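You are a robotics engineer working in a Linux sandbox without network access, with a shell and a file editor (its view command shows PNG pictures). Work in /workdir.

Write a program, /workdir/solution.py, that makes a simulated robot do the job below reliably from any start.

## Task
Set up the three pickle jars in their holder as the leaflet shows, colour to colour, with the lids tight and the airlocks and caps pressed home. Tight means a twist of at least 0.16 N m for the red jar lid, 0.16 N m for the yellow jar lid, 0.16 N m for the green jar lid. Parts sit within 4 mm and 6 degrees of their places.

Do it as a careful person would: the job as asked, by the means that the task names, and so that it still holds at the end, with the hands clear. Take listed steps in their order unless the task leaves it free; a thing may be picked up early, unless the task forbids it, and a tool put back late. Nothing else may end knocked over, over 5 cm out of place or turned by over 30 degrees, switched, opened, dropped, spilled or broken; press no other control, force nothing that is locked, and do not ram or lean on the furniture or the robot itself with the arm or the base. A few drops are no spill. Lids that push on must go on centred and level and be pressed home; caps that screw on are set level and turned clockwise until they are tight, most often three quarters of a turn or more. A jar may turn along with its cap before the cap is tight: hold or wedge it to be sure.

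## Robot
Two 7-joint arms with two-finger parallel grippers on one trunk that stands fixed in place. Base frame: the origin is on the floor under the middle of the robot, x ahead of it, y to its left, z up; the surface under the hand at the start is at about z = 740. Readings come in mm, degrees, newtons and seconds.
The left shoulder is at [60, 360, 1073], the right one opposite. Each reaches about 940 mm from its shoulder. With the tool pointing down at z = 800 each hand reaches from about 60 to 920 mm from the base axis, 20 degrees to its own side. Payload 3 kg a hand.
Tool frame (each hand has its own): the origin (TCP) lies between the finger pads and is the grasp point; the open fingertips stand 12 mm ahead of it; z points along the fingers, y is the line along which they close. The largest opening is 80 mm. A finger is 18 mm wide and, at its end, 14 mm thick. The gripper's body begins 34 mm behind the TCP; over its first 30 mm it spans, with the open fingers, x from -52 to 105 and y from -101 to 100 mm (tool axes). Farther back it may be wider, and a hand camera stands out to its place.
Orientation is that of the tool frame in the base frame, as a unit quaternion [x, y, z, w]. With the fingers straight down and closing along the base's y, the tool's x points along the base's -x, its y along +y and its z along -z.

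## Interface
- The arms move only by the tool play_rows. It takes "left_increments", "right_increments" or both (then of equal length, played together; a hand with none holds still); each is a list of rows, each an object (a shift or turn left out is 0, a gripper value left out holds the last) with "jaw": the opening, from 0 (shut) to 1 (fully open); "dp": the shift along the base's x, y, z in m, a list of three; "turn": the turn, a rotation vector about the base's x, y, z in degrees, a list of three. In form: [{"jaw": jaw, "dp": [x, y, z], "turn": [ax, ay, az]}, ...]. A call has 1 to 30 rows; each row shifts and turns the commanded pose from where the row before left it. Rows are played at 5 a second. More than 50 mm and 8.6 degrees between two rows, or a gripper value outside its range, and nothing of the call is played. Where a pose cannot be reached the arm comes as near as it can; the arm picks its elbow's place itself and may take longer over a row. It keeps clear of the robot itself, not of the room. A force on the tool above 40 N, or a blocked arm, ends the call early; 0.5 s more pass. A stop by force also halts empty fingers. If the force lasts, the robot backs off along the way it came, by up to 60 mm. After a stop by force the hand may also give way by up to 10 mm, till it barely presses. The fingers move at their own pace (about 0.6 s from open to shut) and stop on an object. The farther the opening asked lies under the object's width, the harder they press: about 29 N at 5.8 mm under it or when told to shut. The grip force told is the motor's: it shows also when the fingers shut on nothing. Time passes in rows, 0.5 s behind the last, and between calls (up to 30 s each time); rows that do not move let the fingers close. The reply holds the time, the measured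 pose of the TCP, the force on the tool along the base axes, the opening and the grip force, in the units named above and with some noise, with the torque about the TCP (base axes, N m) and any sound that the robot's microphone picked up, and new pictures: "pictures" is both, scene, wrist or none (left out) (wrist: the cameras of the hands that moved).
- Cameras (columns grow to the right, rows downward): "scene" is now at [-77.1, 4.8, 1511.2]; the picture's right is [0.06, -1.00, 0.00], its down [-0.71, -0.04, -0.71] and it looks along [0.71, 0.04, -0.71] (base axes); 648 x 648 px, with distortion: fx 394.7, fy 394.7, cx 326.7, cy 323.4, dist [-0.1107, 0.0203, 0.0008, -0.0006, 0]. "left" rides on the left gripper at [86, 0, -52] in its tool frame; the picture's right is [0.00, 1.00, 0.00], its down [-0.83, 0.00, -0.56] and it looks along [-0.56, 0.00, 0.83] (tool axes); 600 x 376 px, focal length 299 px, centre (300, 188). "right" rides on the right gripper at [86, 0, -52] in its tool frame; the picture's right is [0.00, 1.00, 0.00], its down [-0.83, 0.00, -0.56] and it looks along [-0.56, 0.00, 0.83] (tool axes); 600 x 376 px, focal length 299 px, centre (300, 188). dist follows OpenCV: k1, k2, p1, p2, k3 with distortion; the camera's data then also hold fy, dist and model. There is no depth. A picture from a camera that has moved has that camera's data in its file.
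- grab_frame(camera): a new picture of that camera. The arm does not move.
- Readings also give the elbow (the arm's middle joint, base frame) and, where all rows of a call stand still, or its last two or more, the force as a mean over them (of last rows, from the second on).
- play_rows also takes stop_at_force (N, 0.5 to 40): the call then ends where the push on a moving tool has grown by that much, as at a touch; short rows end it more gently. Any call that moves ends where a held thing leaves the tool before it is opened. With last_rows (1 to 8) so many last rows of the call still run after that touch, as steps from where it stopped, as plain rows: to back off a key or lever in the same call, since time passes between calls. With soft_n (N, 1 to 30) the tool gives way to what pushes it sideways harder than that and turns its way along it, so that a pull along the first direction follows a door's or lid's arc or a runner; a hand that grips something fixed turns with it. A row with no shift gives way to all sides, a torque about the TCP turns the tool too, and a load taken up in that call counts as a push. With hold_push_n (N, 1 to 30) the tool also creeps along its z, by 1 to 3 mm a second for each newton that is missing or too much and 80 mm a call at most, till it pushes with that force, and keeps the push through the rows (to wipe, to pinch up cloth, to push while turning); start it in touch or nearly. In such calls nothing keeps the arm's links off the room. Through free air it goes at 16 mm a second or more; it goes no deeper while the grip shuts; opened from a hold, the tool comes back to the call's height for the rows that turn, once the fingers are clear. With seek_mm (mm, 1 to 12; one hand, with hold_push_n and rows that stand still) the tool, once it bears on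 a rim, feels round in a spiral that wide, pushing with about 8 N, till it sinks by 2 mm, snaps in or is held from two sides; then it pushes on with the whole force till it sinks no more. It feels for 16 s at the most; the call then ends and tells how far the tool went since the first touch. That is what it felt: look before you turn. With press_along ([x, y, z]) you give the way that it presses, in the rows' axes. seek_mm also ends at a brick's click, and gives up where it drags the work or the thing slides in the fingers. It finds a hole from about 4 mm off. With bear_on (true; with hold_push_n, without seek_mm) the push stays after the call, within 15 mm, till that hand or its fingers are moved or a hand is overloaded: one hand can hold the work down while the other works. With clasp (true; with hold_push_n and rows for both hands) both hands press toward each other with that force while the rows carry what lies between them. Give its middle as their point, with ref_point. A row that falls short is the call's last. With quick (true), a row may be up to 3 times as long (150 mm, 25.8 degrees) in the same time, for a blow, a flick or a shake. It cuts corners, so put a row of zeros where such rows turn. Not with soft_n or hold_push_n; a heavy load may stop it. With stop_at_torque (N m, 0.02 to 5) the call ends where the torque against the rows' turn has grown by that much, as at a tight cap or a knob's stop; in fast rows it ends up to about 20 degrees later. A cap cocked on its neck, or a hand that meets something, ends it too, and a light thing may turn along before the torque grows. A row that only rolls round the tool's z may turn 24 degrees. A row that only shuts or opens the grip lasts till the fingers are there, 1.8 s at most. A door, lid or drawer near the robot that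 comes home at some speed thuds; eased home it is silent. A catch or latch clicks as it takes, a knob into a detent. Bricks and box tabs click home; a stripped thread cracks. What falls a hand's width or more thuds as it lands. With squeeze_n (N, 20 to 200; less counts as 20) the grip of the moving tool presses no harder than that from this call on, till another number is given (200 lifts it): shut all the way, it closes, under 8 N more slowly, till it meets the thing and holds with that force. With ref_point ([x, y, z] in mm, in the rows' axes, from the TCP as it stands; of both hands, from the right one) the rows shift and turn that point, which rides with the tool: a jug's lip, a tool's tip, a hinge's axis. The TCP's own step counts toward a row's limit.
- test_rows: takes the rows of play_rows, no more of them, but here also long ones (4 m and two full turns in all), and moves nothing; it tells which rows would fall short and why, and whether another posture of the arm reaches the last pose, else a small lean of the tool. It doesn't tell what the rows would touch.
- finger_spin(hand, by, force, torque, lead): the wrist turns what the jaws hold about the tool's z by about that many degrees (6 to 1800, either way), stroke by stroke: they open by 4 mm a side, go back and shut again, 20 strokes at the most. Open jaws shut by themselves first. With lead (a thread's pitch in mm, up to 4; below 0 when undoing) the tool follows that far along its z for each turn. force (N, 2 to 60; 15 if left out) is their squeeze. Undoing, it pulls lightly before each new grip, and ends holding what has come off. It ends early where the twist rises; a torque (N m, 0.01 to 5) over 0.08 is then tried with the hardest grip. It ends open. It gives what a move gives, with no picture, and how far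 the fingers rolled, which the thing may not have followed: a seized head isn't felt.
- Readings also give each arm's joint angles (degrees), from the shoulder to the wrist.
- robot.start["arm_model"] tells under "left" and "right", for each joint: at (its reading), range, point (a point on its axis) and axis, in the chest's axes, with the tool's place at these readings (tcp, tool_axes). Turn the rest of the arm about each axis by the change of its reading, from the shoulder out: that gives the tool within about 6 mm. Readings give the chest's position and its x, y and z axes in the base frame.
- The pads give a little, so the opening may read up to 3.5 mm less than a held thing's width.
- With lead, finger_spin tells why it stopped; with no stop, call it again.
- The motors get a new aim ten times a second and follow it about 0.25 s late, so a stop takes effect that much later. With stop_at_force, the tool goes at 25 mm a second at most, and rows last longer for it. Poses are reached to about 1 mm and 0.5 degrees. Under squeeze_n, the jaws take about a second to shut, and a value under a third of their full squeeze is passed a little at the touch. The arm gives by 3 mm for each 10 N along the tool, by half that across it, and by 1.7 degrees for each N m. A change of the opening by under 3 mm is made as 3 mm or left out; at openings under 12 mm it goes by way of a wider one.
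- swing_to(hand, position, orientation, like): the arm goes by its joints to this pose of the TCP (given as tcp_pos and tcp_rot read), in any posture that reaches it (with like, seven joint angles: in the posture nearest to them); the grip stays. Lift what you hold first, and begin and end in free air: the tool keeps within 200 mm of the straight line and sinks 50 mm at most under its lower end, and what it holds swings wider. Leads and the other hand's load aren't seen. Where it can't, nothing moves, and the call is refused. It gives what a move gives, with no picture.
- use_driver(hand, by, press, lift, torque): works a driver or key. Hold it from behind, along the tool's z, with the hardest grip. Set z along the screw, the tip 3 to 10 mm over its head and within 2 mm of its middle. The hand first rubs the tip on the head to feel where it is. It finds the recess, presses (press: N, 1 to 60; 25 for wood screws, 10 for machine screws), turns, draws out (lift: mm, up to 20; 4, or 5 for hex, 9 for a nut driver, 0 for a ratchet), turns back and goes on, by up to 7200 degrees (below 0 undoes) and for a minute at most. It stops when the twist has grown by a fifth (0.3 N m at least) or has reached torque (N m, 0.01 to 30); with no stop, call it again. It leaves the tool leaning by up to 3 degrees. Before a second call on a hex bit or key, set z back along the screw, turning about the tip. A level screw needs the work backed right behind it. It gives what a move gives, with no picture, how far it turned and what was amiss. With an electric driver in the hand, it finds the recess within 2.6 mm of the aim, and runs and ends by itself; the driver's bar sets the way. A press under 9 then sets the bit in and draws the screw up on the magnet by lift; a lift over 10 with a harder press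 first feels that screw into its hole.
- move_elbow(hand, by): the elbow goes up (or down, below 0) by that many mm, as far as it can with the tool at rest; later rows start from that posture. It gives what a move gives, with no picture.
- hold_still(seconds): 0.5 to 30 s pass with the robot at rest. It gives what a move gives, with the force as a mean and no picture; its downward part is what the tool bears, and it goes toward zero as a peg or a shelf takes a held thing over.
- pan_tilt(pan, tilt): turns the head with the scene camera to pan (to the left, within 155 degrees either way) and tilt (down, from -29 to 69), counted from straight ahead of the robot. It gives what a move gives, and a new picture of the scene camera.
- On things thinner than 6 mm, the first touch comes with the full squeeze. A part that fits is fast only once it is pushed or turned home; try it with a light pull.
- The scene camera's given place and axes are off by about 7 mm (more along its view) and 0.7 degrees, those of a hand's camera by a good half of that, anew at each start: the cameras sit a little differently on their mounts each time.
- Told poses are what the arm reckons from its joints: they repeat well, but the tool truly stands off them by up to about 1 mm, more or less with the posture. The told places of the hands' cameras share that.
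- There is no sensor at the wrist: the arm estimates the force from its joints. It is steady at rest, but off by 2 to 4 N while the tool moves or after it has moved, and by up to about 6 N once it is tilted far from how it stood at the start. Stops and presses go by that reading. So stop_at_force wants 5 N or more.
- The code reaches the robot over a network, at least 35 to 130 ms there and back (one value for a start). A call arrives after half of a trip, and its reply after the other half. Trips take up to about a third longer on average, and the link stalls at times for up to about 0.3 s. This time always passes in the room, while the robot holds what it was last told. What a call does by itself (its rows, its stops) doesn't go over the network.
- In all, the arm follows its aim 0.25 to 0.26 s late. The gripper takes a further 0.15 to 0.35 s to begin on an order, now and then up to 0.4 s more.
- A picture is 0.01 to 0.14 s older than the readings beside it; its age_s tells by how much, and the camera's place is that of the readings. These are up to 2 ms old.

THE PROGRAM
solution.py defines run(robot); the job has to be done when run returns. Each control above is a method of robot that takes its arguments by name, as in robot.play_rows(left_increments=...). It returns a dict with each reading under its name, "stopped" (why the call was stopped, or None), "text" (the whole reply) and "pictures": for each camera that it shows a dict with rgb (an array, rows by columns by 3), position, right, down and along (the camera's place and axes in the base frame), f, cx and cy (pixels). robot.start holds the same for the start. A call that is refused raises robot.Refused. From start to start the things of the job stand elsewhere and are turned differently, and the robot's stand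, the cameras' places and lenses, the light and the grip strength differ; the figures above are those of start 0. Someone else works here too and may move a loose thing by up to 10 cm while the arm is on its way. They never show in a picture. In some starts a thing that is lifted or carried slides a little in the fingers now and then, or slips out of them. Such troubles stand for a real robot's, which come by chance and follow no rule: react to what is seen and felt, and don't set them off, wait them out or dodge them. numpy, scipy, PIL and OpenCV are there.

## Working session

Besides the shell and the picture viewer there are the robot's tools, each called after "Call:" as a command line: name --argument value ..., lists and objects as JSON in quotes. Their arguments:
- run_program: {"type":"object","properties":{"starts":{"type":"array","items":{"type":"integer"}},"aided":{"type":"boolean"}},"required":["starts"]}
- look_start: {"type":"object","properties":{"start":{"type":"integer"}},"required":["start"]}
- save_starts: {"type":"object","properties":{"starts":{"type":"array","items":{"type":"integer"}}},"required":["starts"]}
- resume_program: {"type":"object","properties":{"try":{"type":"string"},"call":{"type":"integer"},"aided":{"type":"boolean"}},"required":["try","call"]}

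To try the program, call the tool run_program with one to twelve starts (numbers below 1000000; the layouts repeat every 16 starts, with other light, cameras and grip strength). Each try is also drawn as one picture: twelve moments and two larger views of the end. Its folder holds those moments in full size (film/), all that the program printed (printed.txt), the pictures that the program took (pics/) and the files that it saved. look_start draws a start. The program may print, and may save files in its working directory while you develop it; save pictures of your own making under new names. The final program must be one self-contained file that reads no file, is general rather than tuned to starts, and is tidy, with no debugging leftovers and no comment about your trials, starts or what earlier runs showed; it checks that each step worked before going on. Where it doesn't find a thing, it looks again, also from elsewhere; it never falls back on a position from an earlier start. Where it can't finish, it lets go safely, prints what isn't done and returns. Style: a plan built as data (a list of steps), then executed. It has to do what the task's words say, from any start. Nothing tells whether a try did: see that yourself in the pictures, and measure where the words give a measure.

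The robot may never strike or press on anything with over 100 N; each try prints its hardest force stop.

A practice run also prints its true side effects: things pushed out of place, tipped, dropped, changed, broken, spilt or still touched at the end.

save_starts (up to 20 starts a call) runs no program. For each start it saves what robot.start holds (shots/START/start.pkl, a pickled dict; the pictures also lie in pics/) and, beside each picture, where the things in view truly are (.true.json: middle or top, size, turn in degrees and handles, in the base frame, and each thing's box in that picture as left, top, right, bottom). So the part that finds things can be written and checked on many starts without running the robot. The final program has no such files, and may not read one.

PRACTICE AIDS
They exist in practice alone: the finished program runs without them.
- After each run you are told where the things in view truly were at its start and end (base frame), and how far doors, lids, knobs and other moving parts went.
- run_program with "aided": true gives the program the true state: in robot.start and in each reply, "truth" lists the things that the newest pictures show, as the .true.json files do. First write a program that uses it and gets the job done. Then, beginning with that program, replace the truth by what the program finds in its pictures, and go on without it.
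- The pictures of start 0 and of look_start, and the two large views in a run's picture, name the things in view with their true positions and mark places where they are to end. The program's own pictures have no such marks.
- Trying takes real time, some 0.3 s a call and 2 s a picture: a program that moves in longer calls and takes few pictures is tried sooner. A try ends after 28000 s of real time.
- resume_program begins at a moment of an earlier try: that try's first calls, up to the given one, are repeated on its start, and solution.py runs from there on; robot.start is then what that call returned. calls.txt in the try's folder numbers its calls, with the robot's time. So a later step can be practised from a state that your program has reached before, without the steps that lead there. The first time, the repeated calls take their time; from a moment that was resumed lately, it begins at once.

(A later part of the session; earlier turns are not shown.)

```bash
cd /workdir; cat dev/src/20_vision.py
```

```text
# ---------------------------------------------------------------- seeing

def log_colours(rgb):
    """Red over green, blue over green and brightness, as logarithms."""
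    level = np.log(cv2.GaussianBlur(rgb.astype(np.float32), (0, 0), 0.7) + 6)
    return np.dstack([level[..., 0] - level[..., 1], level[..., 2] - level[..., 1], level[..., 1]])


# How much a pixel has each tint, from its log colours relative to the table's.
TINTS = {
    "red": lambda r, b, v: ramp(r + 0.6 * b, 0.3, 0.55) * ramp(b, -0.3, -0.1),
    "yellow": lambda r, b, v: ramp(-b, 0.22, 0.5) * ramp(v, -1.3, -1.0) * ramp(-abs(r), -0.4, -0.28),
    "green": lambda r, b, v: ramp(-r - 0.5 * b, 0.3, 0.6),
    "red print": lambda r, b, v: ramp(r, 0.4, 0.7) * ramp(b, -0.15, 0.05),
    "yellow print": lambda r, b, v: ramp(-b, 0.3, 0.7) * ramp(v, -1.2, -0.9) * ramp(-abs(r), -0.4, -0.25),
    "green print": lambda r, b, v: ramp(-r - 0.1 * b, 0.4, 0.72),
    "black": lambda r, b, v: ramp(-v, 0.6, 1.0) * ramp(-abs(r + 0.23), -0.6, -0.3) * ramp(b, -0.4, 0.0),
    "glass": lambda r, b, v: (ramp(-r - 0.13 * v, 0.06, 0.16) * ramp(-r - 0.65 * b, -0.01, 0.05)
                              * ramp(b, -0.02, 0.06) * ramp(v, -0.9, -0.6)),
    "grey": lambda r, b, v: (ramp(b - 0.5 * r - 0.25 * v, 0.08, 0.24) * ramp(-abs(r + 0.17), -0.28, -0.18)
                             * ramp(v, -0.9, -0.6)),
    "oak": lambda r, b, v: ramp(r - 0.25 * v, 0.09, 0.19) * ramp(-v, 0.1, 0.3) * ramp(-r, -0.45, -0.3),
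    "pale": lambda r, b, v: ramp(0.4 * b - r, 0.06, 0.11) * ramp(-b, -0.24, -0.18) * ramp(v, -0.2, 0.0),
    "paper": lambda r, b, v: ramp(b, 0.14, 0.24) * ramp(r, -0.25, -0.2) * ramp(v, -0.2, 0.0),
}


class Eye:
    """A hand's camera: how it truly sits against its told place, and how it sees the table."""

    def __init__(self):
        self.mount = np.eye(4)
        self.table = np.zeros(3, np.float32)


class View:
    """One picture, with the hand that took it and the things that may hide others in it."""

    def __init__(self, picture, eye, tool, opening, things=()):
        self.eye, self.tool, self.opening, self.things = eye, tool, opening, things
        self.rgb = picture["rgb"]
        axes = np.array([picture["right"], picture["down"], picture["along"]]).T
        self.told = pose_of(picture["position"], Rotation.from_matrix(axes).as_matrix())
        self.focal, self.centre = picture["f"], np.array([picture["cx"], picture["cy"]])
        self.maps = {}

    @property
    def camera(self):
        return self.told @ self.eye.mount

    def local(self, points):
        camera = self.camera
        return (points - camera[:3, 3]) @ camera[:3, :3]

    def project(self, points):
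        local = self.local(points)
        return self.focal * local[..., :2] / np.maximum(local[..., 2:], 1.0) + self.centre

    def onto(self, pixel, z):
        """Where the ray through a pixel comes down to the height z (None if it doesn't)."""
        camera = self.camera
        ray = camera[:3, :3] @ np.r_[(pixel - self.centre) / self.focal, 1.0]
        reach = (z - camera[2, 3]) / ray[2]
        return camera[:3, 3] + ray * reach if reach > 0 else None

    def map(self, tint):
        if tint not in self.maps:
            colours = cv2.split(log_colours(self.rgb) - self.eye.table)
            self.maps[tint] = (255 * TINTS[tint](*colours)).astype(np.uint8)
        return self.maps[tint]

    def free(self):
        """The pixels that the fingers and the picture's border leave free."""
        if "free" not in self.maps:
            mask = np.zeros(self.rgb.shape[:2], np.uint8)
            mask[4:-4, 4:-4] = 1
            for box in finger_boxes(self.opening):
                pixels = self.project(apply(self.tool, corners(*box)))
                cv2.fillConvexPoly(mask, cv2.convexHull(pixels.astype(np.int32)), 0)
            self.maps["free"] = cv2.erode(mask, np.ones((5, 5), np.uint8))
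        return self.maps["free"]

    def lookup(self, image, pixels):
        columns, rows = np.moveaxis(np.rint(pixels).astype(int), -1, 0)
        return image[np.clip(rows, 0, image.shape[0] - 1), np.clip(columns, 0, image.shape[1] - 1)]

    def shows(self, points):
        return (self.lookup(self.free(), self.project(points)) > 0) & (self.local(points)[..., 2] > 25)

    def unhidden(self, points, thing):
        """Which of a thing's points no other thing stands in front of."""
        pixels, keep = self.project(points), self.shows(points)
        others = [other for other in self.things if other.pose is not None and other.key != thing.key
                  and (other.kind, thing.kind) != ("jar", "weight")]
        if not others or not keep.any():
            return keep
        ray = thing.middle - self.camera[:3, 3]
        beside = np.cross([other.middle - thing.middle for other in others], ray / np.linalg.norm(ray))
        for other, distance in zip(others, np.linalg.norm(beside, axis=1)):
            if distance < other.shape.radius + thing.shape.radius:
                solid = other.points
                higher = solid[(solid[:, 2] > points[:, 2].mean() + 2) & (self.local(solid)[:, 2] > 20)]
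                if len(higher) > 2:
                    keep &= outside(pixels, hull_of(higher, self), 2.0)
        return keep

    def blobs(self, tint):
        """The middle and the area of each patch of a tint."""
        mask = cv2.morphologyEx((self.map(tint) > 127).astype(np.uint8), cv2.MORPH_CLOSE, np.ones((3, 3)))
        outlines, _ = cv2.findContours(mask, cv2.RETR_EXTERNAL, cv2.CHAIN_APPROX_SIMPLE)
        moments = [cv2.moments(cv2.convexHull(outline)) for outline in outlines]
        return [(np.array([m["m10"], m["m01"]]) / m["m00"], m["m00"]) for m in moments if m["m00"] >= 20]


def faces(patch, pose, view):
    """Whether a patch can show: clear plastic has its tint only against the table."""
    if patch.tint == "grey":
        return pose[2, 3] < TABLE + 100
    if patch.facing is None:
        return True
    to_camera = view.camera[:3, 3] - apply(pose, patch.points.mean(0))
    return (pose[:3, :3] @ patch.facing) @ to_camera > patch.least_slant * np.linalg.norm(to_camera)


def hull_of(points, view):
    """The corners of a convex piece's outline (as points and pixels) and its sides' normals."""
    pixels = view.project(points)
    order = cv2.convexHull(pixels.astype(np.float32), returnPoints=False)[:, 0]
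    sides = np.roll(pixels[order], -1, 0) - pixels[order]
    lengths = np.linalg.norm(sides, axis=1) + 1e-9
    return points[order], pixels[order], np.c_[sides[:, 1], -sides[:, 0]] / lengths[:, None], lengths


def outside(pixels, hull, margin):
    _, outline, outward, _ = hull
    return (pixels @ outward.T - (outline * outward).sum(1)).max(1) > margin


def expected_edges(thing, view):
    """Where a thing's edges should show: a list of (tint, points, outward normals in the picture)."""
    if view.local(thing.middle)[2] < 40:
        return []
    hulls = [(patch, hull_of(apply(thing.pose, patch.points), view))
             for patch in thing.shape.patches if faces(patch, thing.pose, view)]
    edges = []
    for patch, (tips, _, normals, lengths) in hulls:
        ends = np.cumsum(lengths)
        along = np.arange(1.0, ends[-1], np.clip(ends[-1] / 120, 2.0, 8.0))
        side = np.searchsorted(ends, along)
        share = (1 - (ends[side] - along) / lengths[side])[:, None]
        points = tips[side] * (1 - share) + np.roll(tips, -1, 0)[side] * share
        pixels, keep = view.project(points), view.unhidden(points, thing)
        for other, hull in hulls:
            if other is not patch and other.layer >= patch.layer:
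                keep &= outside(pixels, hull, 1.2)
        edges.append((thing.tint(patch), points[keep], normals[side][keep]))
    for rim in thing.shape.rims if view.local(thing.middle)[2] < 125 else ():
        points = apply(thing.pose, rings((rim.radius, rim.height), count=72))
        radial = (points - points.mean(0)) / rim.radius
        to_camera = view.camera[:3, 3] - points
        keep = (radial * to_camera).sum(1) > 0.4 * np.linalg.norm(to_camera, axis=1)
        keep &= view.unhidden(points, thing)
        pixels = view.project(points)
        normals = (np.roll(pixels, -1, 0) - np.roll(pixels, 1, 0))[:, ::-1] * [1, -1]
        outward = view.project(points - rim.side * thing.pose[:3, 2]) - pixels
        normals *= (np.sign((normals * outward).sum(1)) / (np.linalg.norm(normals, axis=1) + 1e-9))[:, None]
        edges.append((thing.tint(rim), points[keep], normals[keep]))
    return [edge for edge in edges if len(edge[1]) > 2]


def edge_offsets(view, tint, pixels, normals, reach):
    """How far along each normal the tint ends, to a fraction of a pixel (NaN where it doesn't)."""
    steps = np.arange(-reach - 3, reach + 3.1, 0.5)
    grid = (pixels[:, None] + steps[:, None] * normals[:, None]).astype(np.float32)
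    share, colour = (cv2.remap(image, grid, None, cv2.INTER_LINEAR, borderMode=cv2.BORDER_REPLICATE)
                     .astype(float) for image in (view.map(tint), view.rgb))
    inner = np.arange(6, len(steps) - 6)
    drop = sum(share[:, inner - k] - share[:, inner + k] for k in (2, 3, 4)) / (3 * 255)
    best = np.argmax(drop - 0.15 * abs(steps[inner]) / reach, 1)
    each = np.arange(len(pixels))
    window = colour[each[:, None], inner[best][:, None] + np.arange(-4, 5)]
    contrast = window[:, 0] - window[:, -1]
    filled = ((window - window[:, -1:]) * contrast[:, None]).sum(2) / ((contrast ** 2).sum(1)[:, None] + 1e-6)
    offsets = steps[inner[best]] + (np.clip(filled, -0.2, 1.2).sum(1) - 4.5) / 2
    return np.where(drop[each, best] > 0.3, offsets, np.nan)


def edge_errors(thing, view, reach):
    """For each edge point: the point, pixels gained per mm that it moves, and pixels it is off."""
    edges = expected_edges(thing, view)
    if not edges:
        return np.zeros((0, 3)), np.zeros((0, 3)), np.zeros(0)
    errors = np.concatenate([edge_offsets(view, tint, view.project(points), normals, reach)
                             for tint, points, normals in edges])
    points, normals = (np.concatenate([edge[k] for edge in edges]) for k in (1, 2))
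    local = view.local(points)
    slopes = np.c_[normals, -(normals * local[:, :2]).sum(1) / local[:, 2]] * view.focal / local[:, 2:]
    return points, slopes @ view.camera[:3, :3].T, errors


def weighted_edges(thing, view, reach):
    """The edge points that were found, weighted so that stray ones count little."""
    points, slopes, errors = edge_errors(thing, view, reach)
    found = ~np.isnan(errors)
    weights = 0.5 / np.sqrt(1 + (errors[found] / max(0.7, reach / 2.5)) ** 2)
    return points[found], slopes[found] * weights[:, None], errors[found] * weights


def agreement(thing, view, within=1.2):
    """The share of a thing's edge points that lie on an edge of its tint, and how many there are."""
    errors = edge_errors(thing, view, 2)[2]
    return (float(np.mean(abs(errors) < within)) if len(errors) else 0.0), len(errors)


def in_sight(thing, view):
    return agreement(thing, view)[1] >= 20


def matches(thing, view, least=0.42):
    """Whether a thing shows at its pose. In its jar a weight has no clear edges, only its tint."""
    if thing.kind == "weight" and thing.placed:
        return tint_share(thing, thing.pose[None], view)[0] > 0.85
    return in_sight(thing, view) and agreement(thing, view)[0] > least


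def motion_rows(points, slopes, about):
    """How the edge errors change with a shift (mm) and a turn (degrees) in the axes of a pose."""
    levers = np.radians(np.cross(points - about[:3, 3], slopes))
    return np.c_[slopes @ about[:3, :3], levers @ about[:3, :3]]


def small_move(change):
    return pose_of(change[:3], Rotation.from_rotvec(change[3:], degrees=True).as_matrix())


# How freely a fit may shift (x, y, z) and turn (about x, y, z) a thing.
ON_TABLE = (30, 30, 0.01, 0.01, 0.01, 20)
IN_FINGERS = (6, 1.5, 6, 0.5, 8, 4)
SEATED = (0.5, 0.5, 0.5, 0.01, 0.01, 0.01)
IN_STACK = (3, 3, 1, 0.01, 0.01, 1)
FROM_CLOSE = (3, 3, 1, 0.01, 0.01, 4)
UP_THE_NECK = (1, 1, 5, 0.01, 0.01, 0.01)
WIDE_REACHES = (16, 11, 7, 4, 3, 2)


def best_move(things, views, freedom, about, reaches=(8, 5, 3, 2, 2)):
    """The move of the things as one body that lays their edges on those of the pictures."""
    stiffness = 1 / np.array(freedom, float) ** 2
    change, move = np.zeros(6), np.eye(4)
    for reach in reaches:
        normal, pull = np.diag(stiffness), -stiffness * change
        for thing, view in product(things, views):
            points, slopes, errors = weighted_edges(thing.at(move @ thing.pose), view, reach)
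            rows = motion_rows(points, slopes, shifted(about, about[:3, :3] @ change[:3]))
            normal, pull = normal + rows.T @ rows, pull + rows.T @ errors
        change = change + np.linalg.solve(normal, pull)
        move = about @ small_move(change) @ inverse(about)
    return move


def fitted(thing, views, freedom=ON_TABLE, reaches=(8, 5, 3, 2, 2), about=None):
    """The thing, moved onto its edges; a round one is not turned about its own axis."""
    about = pose_of(thing.middle) if about is None else about
    pose = best_move([thing], views, freedom, about, reaches) @ thing.pose
    if thing.shape.round:
        twist = rotation_vector(thing.pose[:3, :3].T @ pose[:3, :3])[2]
        pose = pose @ pose_of(rotation=turned(-twist))
    return thing.at(pose)


def in_fingers(thing, view):
    """A held thing as it sits in the fingers, in which it may have slid or swung."""
    def fit(x=0, z=0, swing=0):
        move = view.tool @ pose_of((x, 0, z), turned(0, swing)) @ inverse(view.tool)
        return fitted(thing.at(move @ thing.pose), [view], freedom, WIDE_REACHES, view.tool)

    level = thing.kind == "weight"
    freedom = IN_FINGERS[:3] + (0.01,) * 3 if level else IN_FINGERS
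    found = fit()
    if matches(found, view, 0.7):
        return found
    other = max((fit(x, z, swing) for x, z in ((0, 0), (-7, 0), (7, 0), (0, 7))
                 for swing in ((0,) if level else (0, -15, 15, -30, 30))), key=lambda one: evidence(one, [view]))
    return other if evidence(other, [view]) > evidence(found, [view]) + 0.1 else found


def calibrate(things, views):
    """Fit the mounts of the cameras and the places of the things to all pictures at once."""
    eyes = list({id(view.eye): view.eye for view in views}.values())
    freedom = np.array([5, 5, 5, 0.6, 0.6, 0.6] * len(eyes) + list(ON_TABLE) * len(things), float)
    for reach in (9, 7, 5, 4, 3, 2, 2, 2):
        normal, pull = np.diag(1 / freedom ** 2), np.zeros(len(freedom))
        for (k, thing), view in product(enumerate(things), views):
            points, slopes, errors = weighted_edges(thing, view, reach)
            rows = np.c_[-motion_rows(points, slopes, view.camera),
                         motion_rows(points, slopes, pose_of(thing.middle))]
            slots = np.r_[np.arange(6) + 6 * eyes.index(view.eye), np.arange(6) + 6 * (len(eyes) + k)]
            normal[np.ix_(slots, slots)] += rows.T @ rows
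            pull[slots] += rows.T @ errors
        change = np.linalg.solve(normal, pull).reshape(-1, 6)
        for eye, step in zip(eyes, change):
            eye.mount = eye.mount @ small_move(step)
        for thing, step in zip(things, change[len(eyes):]):
            about = pose_of(thing.middle)
            thing.pose = about @ small_move(step) @ inverse(about) @ thing.pose
    for view in views:
        view.maps.pop("free", None)


def tint_share(thing, poses, view):
    """For each pose, how much of the thing's patches shows their tints."""
    total, count = np.zeros(len(poses)), np.zeros(len(poses))
    for patch in thing.shape.patches:
        middle = patch.points.mean(0)
        some = patch.points[::max(1, len(patch.points) // 12)]
        probes = np.concatenate([middle + (some - middle) * part for part in (0.55, 0.8)])
        points = apply(poses, probes)
        seen = view.shows(points)
        if patch.facing is not None:
            to_camera = view.camera[:3, 3] - points
            slant = ((poses[:, :3, :3] @ patch.facing)[:, None] * to_camera).sum(2)
            seen &= slant > patch.least_slant * np.linalg.norm(to_camera, axis=2)
        total += (view.lookup(view.map(thing.tint(patch)), view.project(points)) * seen).mean(1) / 255
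        count += seen.mean(1)
    return total / np.maximum(count, 0.6)


def guesses(thing, view, rests, supports):
    """Rough poses of a thing: one for each blob that could be a patch of it."""
    shape = thing.shape
    for anchor, rest, support in product(shape.anchors, rests, supports):
        patch = shape.patches[anchor]
        yaws = [0] if shape.round and rest % 180 == 0 else range(0, 360, 6)
        rolls = [0] if shape.round or rest == 0 else range(0, 360, 90)
        poses = np.array([shape.resting(np.zeros(2), turned(yaw, rest) @ turned(roll), support)
                          for yaw, roll in product(yaws, rolls)])
        middles = poses[:, :3, :3] @ patch.points.mean(0) + poses[:, :3, 3]
        for pixel, area in view.blobs(thing.tint(patch)):
            spots = [view.onto(pixel, z) for z in middles[:, 2]]
            if any(spot is None for spot in spots) or not in_work_area(spots[0]):
                continue
            moved = poses.copy()
            moved[:, :3, 3] += np.array(spots) - middles
            shares = tint_share(thing, moved, view)
            pose = moved[np.argmax(shares)]
            whole = cv2.contourArea(hull_of(apply(pose, patch.points), view)[1].astype(np.float32))
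            if shares.max() > 0.45 and 0.4 < area / (whole + 1e-6) < 3.5:
                yield thing.at(pose)


def in_work_area(point):
    return all(low < value < high for value, (low, high) in zip(point, WORK_AREA))


def evidence(thing, views):
    """How well pictures bear out a thing's pose: each counts by how much of it it should show."""
    shares = [agreement(thing, view) for view in views]
    return sum(max(share - 0.45, -0.1) * min(count / 30, 1.0) for share, count in shares)


def candidates(thing, views, rests=None, supports=(TABLE,)):
    """Where a thing may be, as (evidence, thing at that pose), the best first."""
    found = []
    for view in views:
        for guess in guesses(thing, view, rests or thing.shape.rests[:1], supports):
            guess = fitted(guess, [view], reaches=(6, 4, 3, 2))
            known = any(weight > 0.5 and alike(guess, other) for weight, other in found)
            if known or agreement(guess, view)[0] < 0.55:
                continue
            near = [other for other in views if other.shows(guess.middle)] or [view]
            guess = fitted(guess, near, reaches=(6, 5, 4, 3, 2, 2))
            found.append((evidence(guess, near), guess))
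    return sorted(found, key=lambda pair: -pair[0])


def alike(a, b):
    """Whether two poses of a thing are the same as far as its symmetry lets one tell."""
    turn = {"jar": 90, "rack": 180}.get(a.kind, 360)
    twist = (heading(a.pose[:3, 1]) - heading(b.pose[:3, 1]) + turn / 2) % turn - turn / 2
    return (np.linalg.norm(a.middle - b.middle) < 6 and a.pose[:3, 2] @ b.pose[:3, 2] > 0.99
            and (a.shape.round or abs(twist) < 8))


def find_leaflet(views):
    """The leaflet is too large to show as one blob, so its lower edge is searched for."""
    leaflet = Thing("leaflet")
    poses = np.array([pose_of((x, y, TABLE), turned(yaw)) for x, y, yaw in
                      product(range(700, 1080, 12), range(-300, 400, 14), range(-24, 25, 6))])
    paper = np.r_[corners((0,), range(-185, 186, 37), (14,)),
                  corners((0,), (-198, 198), (40, 80, 120))] @ LEAFLET_FACE.T
    beside = np.r_[corners((-14,), range(-185, 186, 37), (0,)),
                   corners((0,), (-226, 226), (15, 40, 80)) @ LEAFLET_FACE.T]
    signs = np.r_[np.ones(len(paper)), -np.ones(len(beside))]
    points = apply(poses, np.r_[paper, beside])
    scores = sum((view.lookup(view.map("paper"), view.project(points)) * view.shows(points)) @ signs
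                 for view in views) / 255
    if scores.max() < len(paper):
        return None
    return fitted(leaflet.at(poses[np.argmax(scores)]), views, reaches=(10, 8, 6, 4, 3, 2)).pose
```

```bash
cd /workdir; cat dev/src/30_reach.py dev/src/40_hand.py
```

```text
# ---------------------------------------------------------------- reach and room

class Arm:
    """An arm's chain of joints, to tell beforehand how it would take a pose."""

    LONGEST = 719.4                # from the shoulder to the wrist
    WRIST = (88.0, 207.0)          # from the wrist to the TCP: across the tool and along it

    def __init__(self, start, hand):
        model, chest = start["arm_model"][hand], np.array(start["chest axes"], float)
        self.at = np.radians(model["at"])
        self.low, self.high = np.radians(model["range"]).T
        self.points = np.array(model["point"]) @ chest + start["chest position"]
        self.axes = np.array(model["axis"]) @ chest
        self.axes /= np.linalg.norm(self.axes, axis=1)[:, None]
        self.crosses = np.array([np.cross(np.eye(3), axis) for axis in self.axes])
        self.tool = pose_of(np.array(model["tcp"]) @ chest + start["chest position"],
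                            Rotation.from_matrix((np.array(model["tool_axes"]) @ chest).T).as_matrix())
        self.shoulder = self.points[0]

    def chain(self, angles):
        """For rows of joint angles: the tool's poses, and the joints' points and axes."""
        turn, shift = np.tile(np.eye(3), (len(angles), 1, 1)), np.zeros((len(angles), 3))
        points, axes = [], []
        for point, axis, cross, by in zip(self.points, self.axes, self.crosses, (angles - self.at).T):
            points.append(turn @ point + shift)
            axes.append(turn @ axis)
            by = by[:, None, None]
            turn = turn @ (np.eye(3) + np.sin(by) * cross + (1 - np.cos(by)) * (cross @ cross))
            shift = points[-1] - turn @ point
        poses = np.tile(np.eye(4), (len(angles), 1, 1))
        poses[:, :3, :3], poses[:, :3, 3] = turn, shift
        return poses @ self.tool, np.stack(points, 1), np.stack(axes, 1)

    def solve(self, poses, steps=40):
        """Joint angles with the elbow up for these poses, and by how many mm each is missed."""
        angles = np.tile(np.radians([0.0, 20, 0, 90, 0, 60, 0]), (len(poses), 1))
        away = poses[:, :3, 3] - self.shoulder
        angles[:, 0] = np.sign(self.axes[0, 2]) * np.arctan2(away[:, 1], away[:, 0])
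        tools, _, axes = self.chain(angles)
        roll = np.swapaxes(tools[:, :3, :3], 1, 2) @ poses[:, :3, :3]
        angles[:, 6] = (np.arctan2(roll[:, 1, 0] - roll[:, 0, 1], roll[:, 0, 0] + roll[:, 1, 1])
                        * np.sign((axes[:, 6] * tools[:, :3, 2]).sum(1)))
        low, high = self.low.copy(), self.high.copy()
        low[3], low[6], high[6] = np.radians(28), -np.inf, np.inf
        for step in range(steps):
            tools, points, axes = self.chain(angles)
            turns = Rotation.from_matrix(poses[:, :3, :3] @ np.swapaxes(tools[:, :3, :3], 1, 2))
            errors = np.c_[(poses - tools)[:, :3, 3] / 300, turns.as_rotvec()]
            effects = np.concatenate([np.cross(axes, tools[:, None, :3, 3] - points) / 300, axes], 2)
            jacobians = np.swapaxes(effects, 1, 2)
            inward = np.maximum(low + 0.35 - angles, 0) - np.maximum(angles - high + 0.35, 0)
            wish = 0.6 * inward * [1, 1, 1, 0, 1, 1, 0] - angles * [0, 0, 0.15, 0, 0.02, 0, 0]
            wish = wish[..., None] * (step < steps - 8)
            change = (wish + effects @ np.linalg.solve(jacobians @ effects + 2e-4 * np.eye(6),
                                                       errors[..., None] - jacobians @ wish))[..., 0]
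            change *= 0.3 / np.maximum(abs(change).max(1, keepdims=True), 0.3)
            angles = np.clip(angles + change, low, high)
        middle = (self.low[6] + self.high[6]) / 2
        angles[:, 6] = middle + np.radians(wrapped(np.degrees(angles[:, 6] - middle)))
        return angles, 300 * np.linalg.norm(errors, axis=1)

    def leeway(self, angles):
        """How many degrees the joints are from their nearest limit."""
        return np.degrees(np.minimum(angles - self.low, self.high - angles).min(-1))

    def stretch(self, poses):
        """The least distance from the shoulder to the wrist that these poses need."""
        axis = poses[..., :3, 2]
        flange = poses[..., :3, 3] - self.WRIST[1] * axis - self.shoulder
        across = np.linalg.norm(np.cross(flange, axis), axis=-1)
        return np.hypot(across - self.WRIST[0], (flange * axis).sum(-1))

    def drawn_in(self, pose, stretch=705.0):
        """The pose, brought nearer to the shoulder as far as it takes to reach it."""
        inward = (self.shoulder - pose[:3, 3]) * [1, 1, 0]
        poses = shifted(pose, np.linspace(0, 0.5, 150)[:, None] * inward)
        return poses[np.argmax(self.stretch(poses) <= stretch)]

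    def limbs(self, angles):
        """The middles of balls that hold the wrist and the forearm, which bulges inward."""
        _, points, axes = self.chain(angles)
        wrist, flange = points[:, 4], points[:, 6]
        back = axes[:, 4] * np.sign(self.axes[4] @ (self.points[3] - self.points[4]))
        inward = axes[:, 5] * -np.sign(self.axes[5, 1] * self.shoulder[1])
        places = [*product(range(0, 360, 50), [0]), *product(range(0, 200, 50), [60])]
        return np.stack([flange] + [wrist + a * back + b * inward for a, b in places], 1)


LIMB_RADIUS = 52
BODY_POINTS = np.concatenate([shell(*box, 12 if box[2][1] > -100 else 20) for box in HAND_BODY])


def finger_points(opening):
    return np.concatenate([shell(*box, 9) for box in finger_boxes(opening)])


class Room:
    """A map of how high the things reach: what clears it can also come and go straight down."""

    CELL = 2.0
    CORNER = np.array([100.0, -800.0])
    SIZE = (580, 830)

    def __init__(self, things):
        heights = np.zeros(self.SIZE, np.float32)
        for thing in things:
            if thing.pose is not None:
                points = thing.points
                np.maximum.at(heights, self.cells(points), points[:, 2])
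        self.maps = {None: cv2.morphologyEx(heights, cv2.MORPH_CLOSE, np.ones((7, 7)))}

    def cells(self, points):
        index = np.rint((points[..., :2] - self.CORNER) / self.CELL).astype(int)
        return tuple(np.clip(index[..., k], 0, self.SIZE[k] - 1) for k in (0, 1))

    def heights(self, margin):
        """The map with every thing grown by the margin."""
        if margin not in self.maps:
            cells = round(margin / self.CELL)
            square = round(0.41 * cells)
            grown = cv2.dilate(self.maps[None], np.ones((2 * square + 1,) * 2))
            grown = cv2.dilate(grown, cv2.getStructuringElement(cv2.MORPH_CROSS, (3, 3)),
                               iterations=cells - square)
            self.maps[margin] = np.maximum(grown + margin, TABLE + 1)
        return self.maps[margin]

    def clear(self, points, margin):
        """Whether each set of points stays off the table, and off the things by the margin."""
        return (points[..., 2] >= self.heights(margin)[self.cells(points)]).all(-1)

    def tightness(self, points, radius=0):
        """A cost for each set of points that grows as it nears a thing; infinite at a touch."""
        return sum(np.where(self.clear(points, radius + margin), 0.0, cost)
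                   for margin, cost in ((2, np.inf), (6, 3.0), (14, 1.0)))


# ---------------------------------------------------------------- a hand

class Trouble(Exception):
    """Something did not go as meant; the step has to be taken up anew."""


ROW = (48.0, 8.3)                  # the longest row: mm, degrees
GENTLE_ROW = (24.0, 7.0)
HIGH = 1100.0                      # a height of the TCP that is above everything
OVER_JARS = TABLE + 130            # an empty hand travels above this, as things may have been moved


def between(a, b, share):
    turn = rotation_vector(b[:3, :3] @ a[:3, :3].T) * share
    return pose_of(a[:3, 3] + (b - a)[:3, 3] * share,
                   Rotation.from_rotvec(turn, degrees=True).as_matrix() @ a[:3, :3])


def line(a, b, row):
    """The poses from a (left out) to b, no more than a row apart."""
    count = max(1, int(np.ceil(max(np.divide(apart(a, b), row)) - 1e-6)))
    return [between(a, b, k / count) for k in range(1, count + 1)]


def rows_through(start, poses):
    return [{"dp": ((b - a)[:3, 3] / 1000).tolist(), "turn": rotation_vector(b[:3, :3] @ a[:3, :3].T).tolist()}
            for a, b in zip([start, *poses], poses)]


class Hand:
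    """One arm with its gripper and its camera."""

    def __init__(self, robot, name):
        self.robot, self.name = robot, name
        self.side = 1 if name == "left" else -1
        self.arm, self.eye = Arm(robot.start, name), Eye()
        self.readings = robot.start
        self.parking = pose_of((350, 500 * self.side, HIGH), pointing())
        self.held, self.hold, self.grasp = None, None, None            # what it holds, and how
        self.sounds = ""           # what was heard since the hand last took a thing

    @property
    def pose(self):
        return pose_of(self.readings[f"{self.name}_tcp_pos"],
                       Rotation.from_quat(self.readings[f"{self.name}_tcp_rot"]).as_matrix())

    @property
    def width(self):
        return self.readings[f"{self.name}_width"]

    @property
    def angles(self):
        return np.radians(self.readings[f"{self.name}_joint angles"])

    @property
    def parked(self):
        return apart(self.pose, self.parking)[0] < 20

    @property
    def row(self):
        return GENTLE_ROW if self.held else ROW

    def call(self, control, **arguments):
        """Run a control; returns why it stopped early, if it did."""
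        try:
            self.readings = getattr(self.robot, control)(**arguments)
        except self.robot.Refused as refusal:
            raise Trouble(f"{control} was refused: {refusal}") from refusal
        self.sounds += " ".join(text for text in self.readings["text"].splitlines() if text.startswith("heard"))
        stopped = self.readings["stopped"]
        if self.held:
            self.held.pose = self.pose @ self.grasp
            if self.width < 4 or "left the tool" in (stopped or ""):
                thing, self.held = self.held, None
                thing.lose()
                raise Trouble(f"the {thing.name} slipped out of the fingers")
        return stopped

    def carry(self, thing, hold):
        """Note that a thing is in the fingers, where its pose says."""
        self.held, self.grasp = thing, inverse(self.pose) @ thing.pose
        self.hold = replace(hold, tool=inverse(self.grasp))

    @property
    def bulk(self):
        """Points all over the hand and its load; what was gripped askew may have swung square."""
        points = [BODY_POINTS, finger_points(self.width)]
        if self.held:
            load = apply(self.grasp, self.held.shape.solid)
            points.append(load)
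            if self.hold.skew:
                about = np.cross(self.grasp[:3, 2], self.grasp[:3, 2] * [1, 0, 1])
                points += [load @ spin(about, share * abs(self.hold.skew)).T for share in (0.5, 1)]
        return np.concatenate(points)

    def play(self, rows, **options):
        return self.call("play_rows", **{f"{self.name}_increments": rows}, **options)

    def look(self, things):
        picture = self.robot.grab_frame(camera=self.name)["pictures"][self.name]
        things = [replace(thing) if thing is self.held else thing for thing in things]
        return View(picture, self.eye, self.pose, self.width, things)

    def open(self, opening):
        self.held = None
        if abs(self.width - opening) > 2:
            self.play([{"jaw": min(opening / 80, 1.0)}])

    def shut(self):
        """Close the fingers; tells whether nothing stopped the call."""
        return not self.play([{"jaw": 0.0}], squeeze_n=200)

    def follow(self, poses, **options):
        """Go through the poses; tells whether a touch ended the move."""
        while poses:
            poses = [pose for a, b in zip([self.pose, *poses], poses) for pose in line(a, b, self.row)]
            part, poses = poses[:30], poses[30:]
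            stopped = self.play(rows_through(self.pose, part), **options)
            if stopped or apart(self.pose, part[-1])[0] > 8:
                if "stop_at_force" in options:
                    return True
                raise Trouble(stopped or f"the {self.name} arm fell short of its aim")
        return False

    def glide(self, pose):
        distance, angle = apart(self.pose, pose)
        if distance > 0.5 or angle > 0.3:
            self.follow([pose])

    def feel(self, pose, force, step=5.0):
        """Go slowly to a pose; tells whether the push grew by that force on the way."""
        return self.follow(line(self.pose, pose, (step, 2.0)), stop_at_force=force)

    def push(self, force):
        """Push straight down with a force."""
        self.feel(shifted(self.pose, -UP * 29), force, 1)

    def column(self, pose, top):
        """Poses from one straight up to a height, drawn in only where the arm runs out of reach."""
        heights = np.linspace(pose[2, 3], top, int(abs(top - pose[2, 3]) // self.row[0]) + 2)
        limit = max(712.0, self.arm.stretch(pose) + 4)
        return [pose] + [self.arm.drawn_in(at_height(pose, z), min(limit, 718.5)) for z in heights[1:]]

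    def rise(self, by):
        self.follow(self.column(self.pose, self.pose[2, 3] + by)[1:])

    def reaches(self, poses):
        """Ask the robot whether its arm can go through these poses."""
        poses = poses[::-int(np.ceil(len(poses) / 30))][::-1]
        try:
            reply = self.robot.test_rows(**{f"{self.name}_increments": rows_through(self.pose, poses)})
        except self.robot.Refused:
            return False
        return not any("fall short" in key for key in reply)

    def swing(self, pose):
        angles = self.arm.solve(pose[None])[0][0]
        stopped = self.call("swing_to", hand=self.name, position=pose[:3, 3].tolist(),
                            orientation=Rotation.from_matrix(pose[:3, :3]).as_quat().tolist(),
                            like=np.degrees(angles).tolist())
        if stopped:
            raise Trouble(stopped)

    def traverse(self, goal, height):
        """Level poses from over the hand to over the goal, turning the way that the wrist allows."""
        start = self.pose
        angles = np.linspace(self.angles, self.arm.solve(goal[None])[0][0], 16)
        across = self.arm.chain(angles)[0][:, :3, 1]
        yaw = wrapped(np.diff([heading(y) for y in (start[:3, 1], *across, goal[:3, 1])])).sum()
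        first = at_height(start, height)
        last = at_height(pose_of(goal[:3, 3], turned(-yaw) @ goal[:3, :3]), height)
        distance, tilt = apart(first, last)
        shares = np.linspace(0, 1, int(max(distance / self.row[0], (abs(yaw) + tilt) / self.row[1])) + 2)
        poses = [between(first, last, share) for share in shares]
        limit = max(705.0, *(self.arm.stretch(end) + 1 for end in (start, goal)))
        return [self.arm.drawn_in(pose_of(pose[:3, 3], turned(yaw * share) @ pose[:3, :3]), limit)
                for pose, share in zip(poses, shares)]

    def travel(self, goal, room):
        """Go to a pose by the lowest way that clears the room."""
        start, points = self.pose, self.bulk
        distance, angle = apart(start, goal)
        if distance < 15 and angle < 6:
            return self.glide(goal)
        floor = TABLE if self.held or np.linalg.norm((goal - start)[:2, 3]) < 40 and angle < 20 else OVER_JARS
        lowest = max(start[2, 3], goal[2, 3])
        for height in np.arange(lowest, max(lowest, HIGH) + 60, 20):
            level = self.traverse(goal, height)
            dense = np.array([level[0]] + [pose for a, b in zip(level, level[1:]) for pose in line(a, b, (16, 6))])
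            legs = np.array(line(start, level[0], (12, 6)) + line(goal, level[-1], (12, 6)))
            swept = apply(dense, points)
            if (swept[..., 2].min() > floor and room.clear(swept, 18).all()
                    and room.clear(apply(legs, points), 2).all()
                    and room.clear(self.arm.limbs(self.arm.solve(dense)[0]), LIMB_RADIUS + 2).all()
                    and self.reaches(level + [goal])):
                self.glide(level[0])
                self.follow(level[1:])
                return self.glide(goal)
        self.vault(goal)

    def vault(self, goal):
        """Go to a pose by a swing of the joints, high over the things."""
        if self.pose[2, 3] < HIGH - 10:
            self.rise(HIGH - self.pose[2, 3])
        descent = self.column(goal, max(goal[2, 3], HIGH))[::-1]
        self.swing(self.arm.drawn_in(descent[0], 690))
        self.follow(descent)
```

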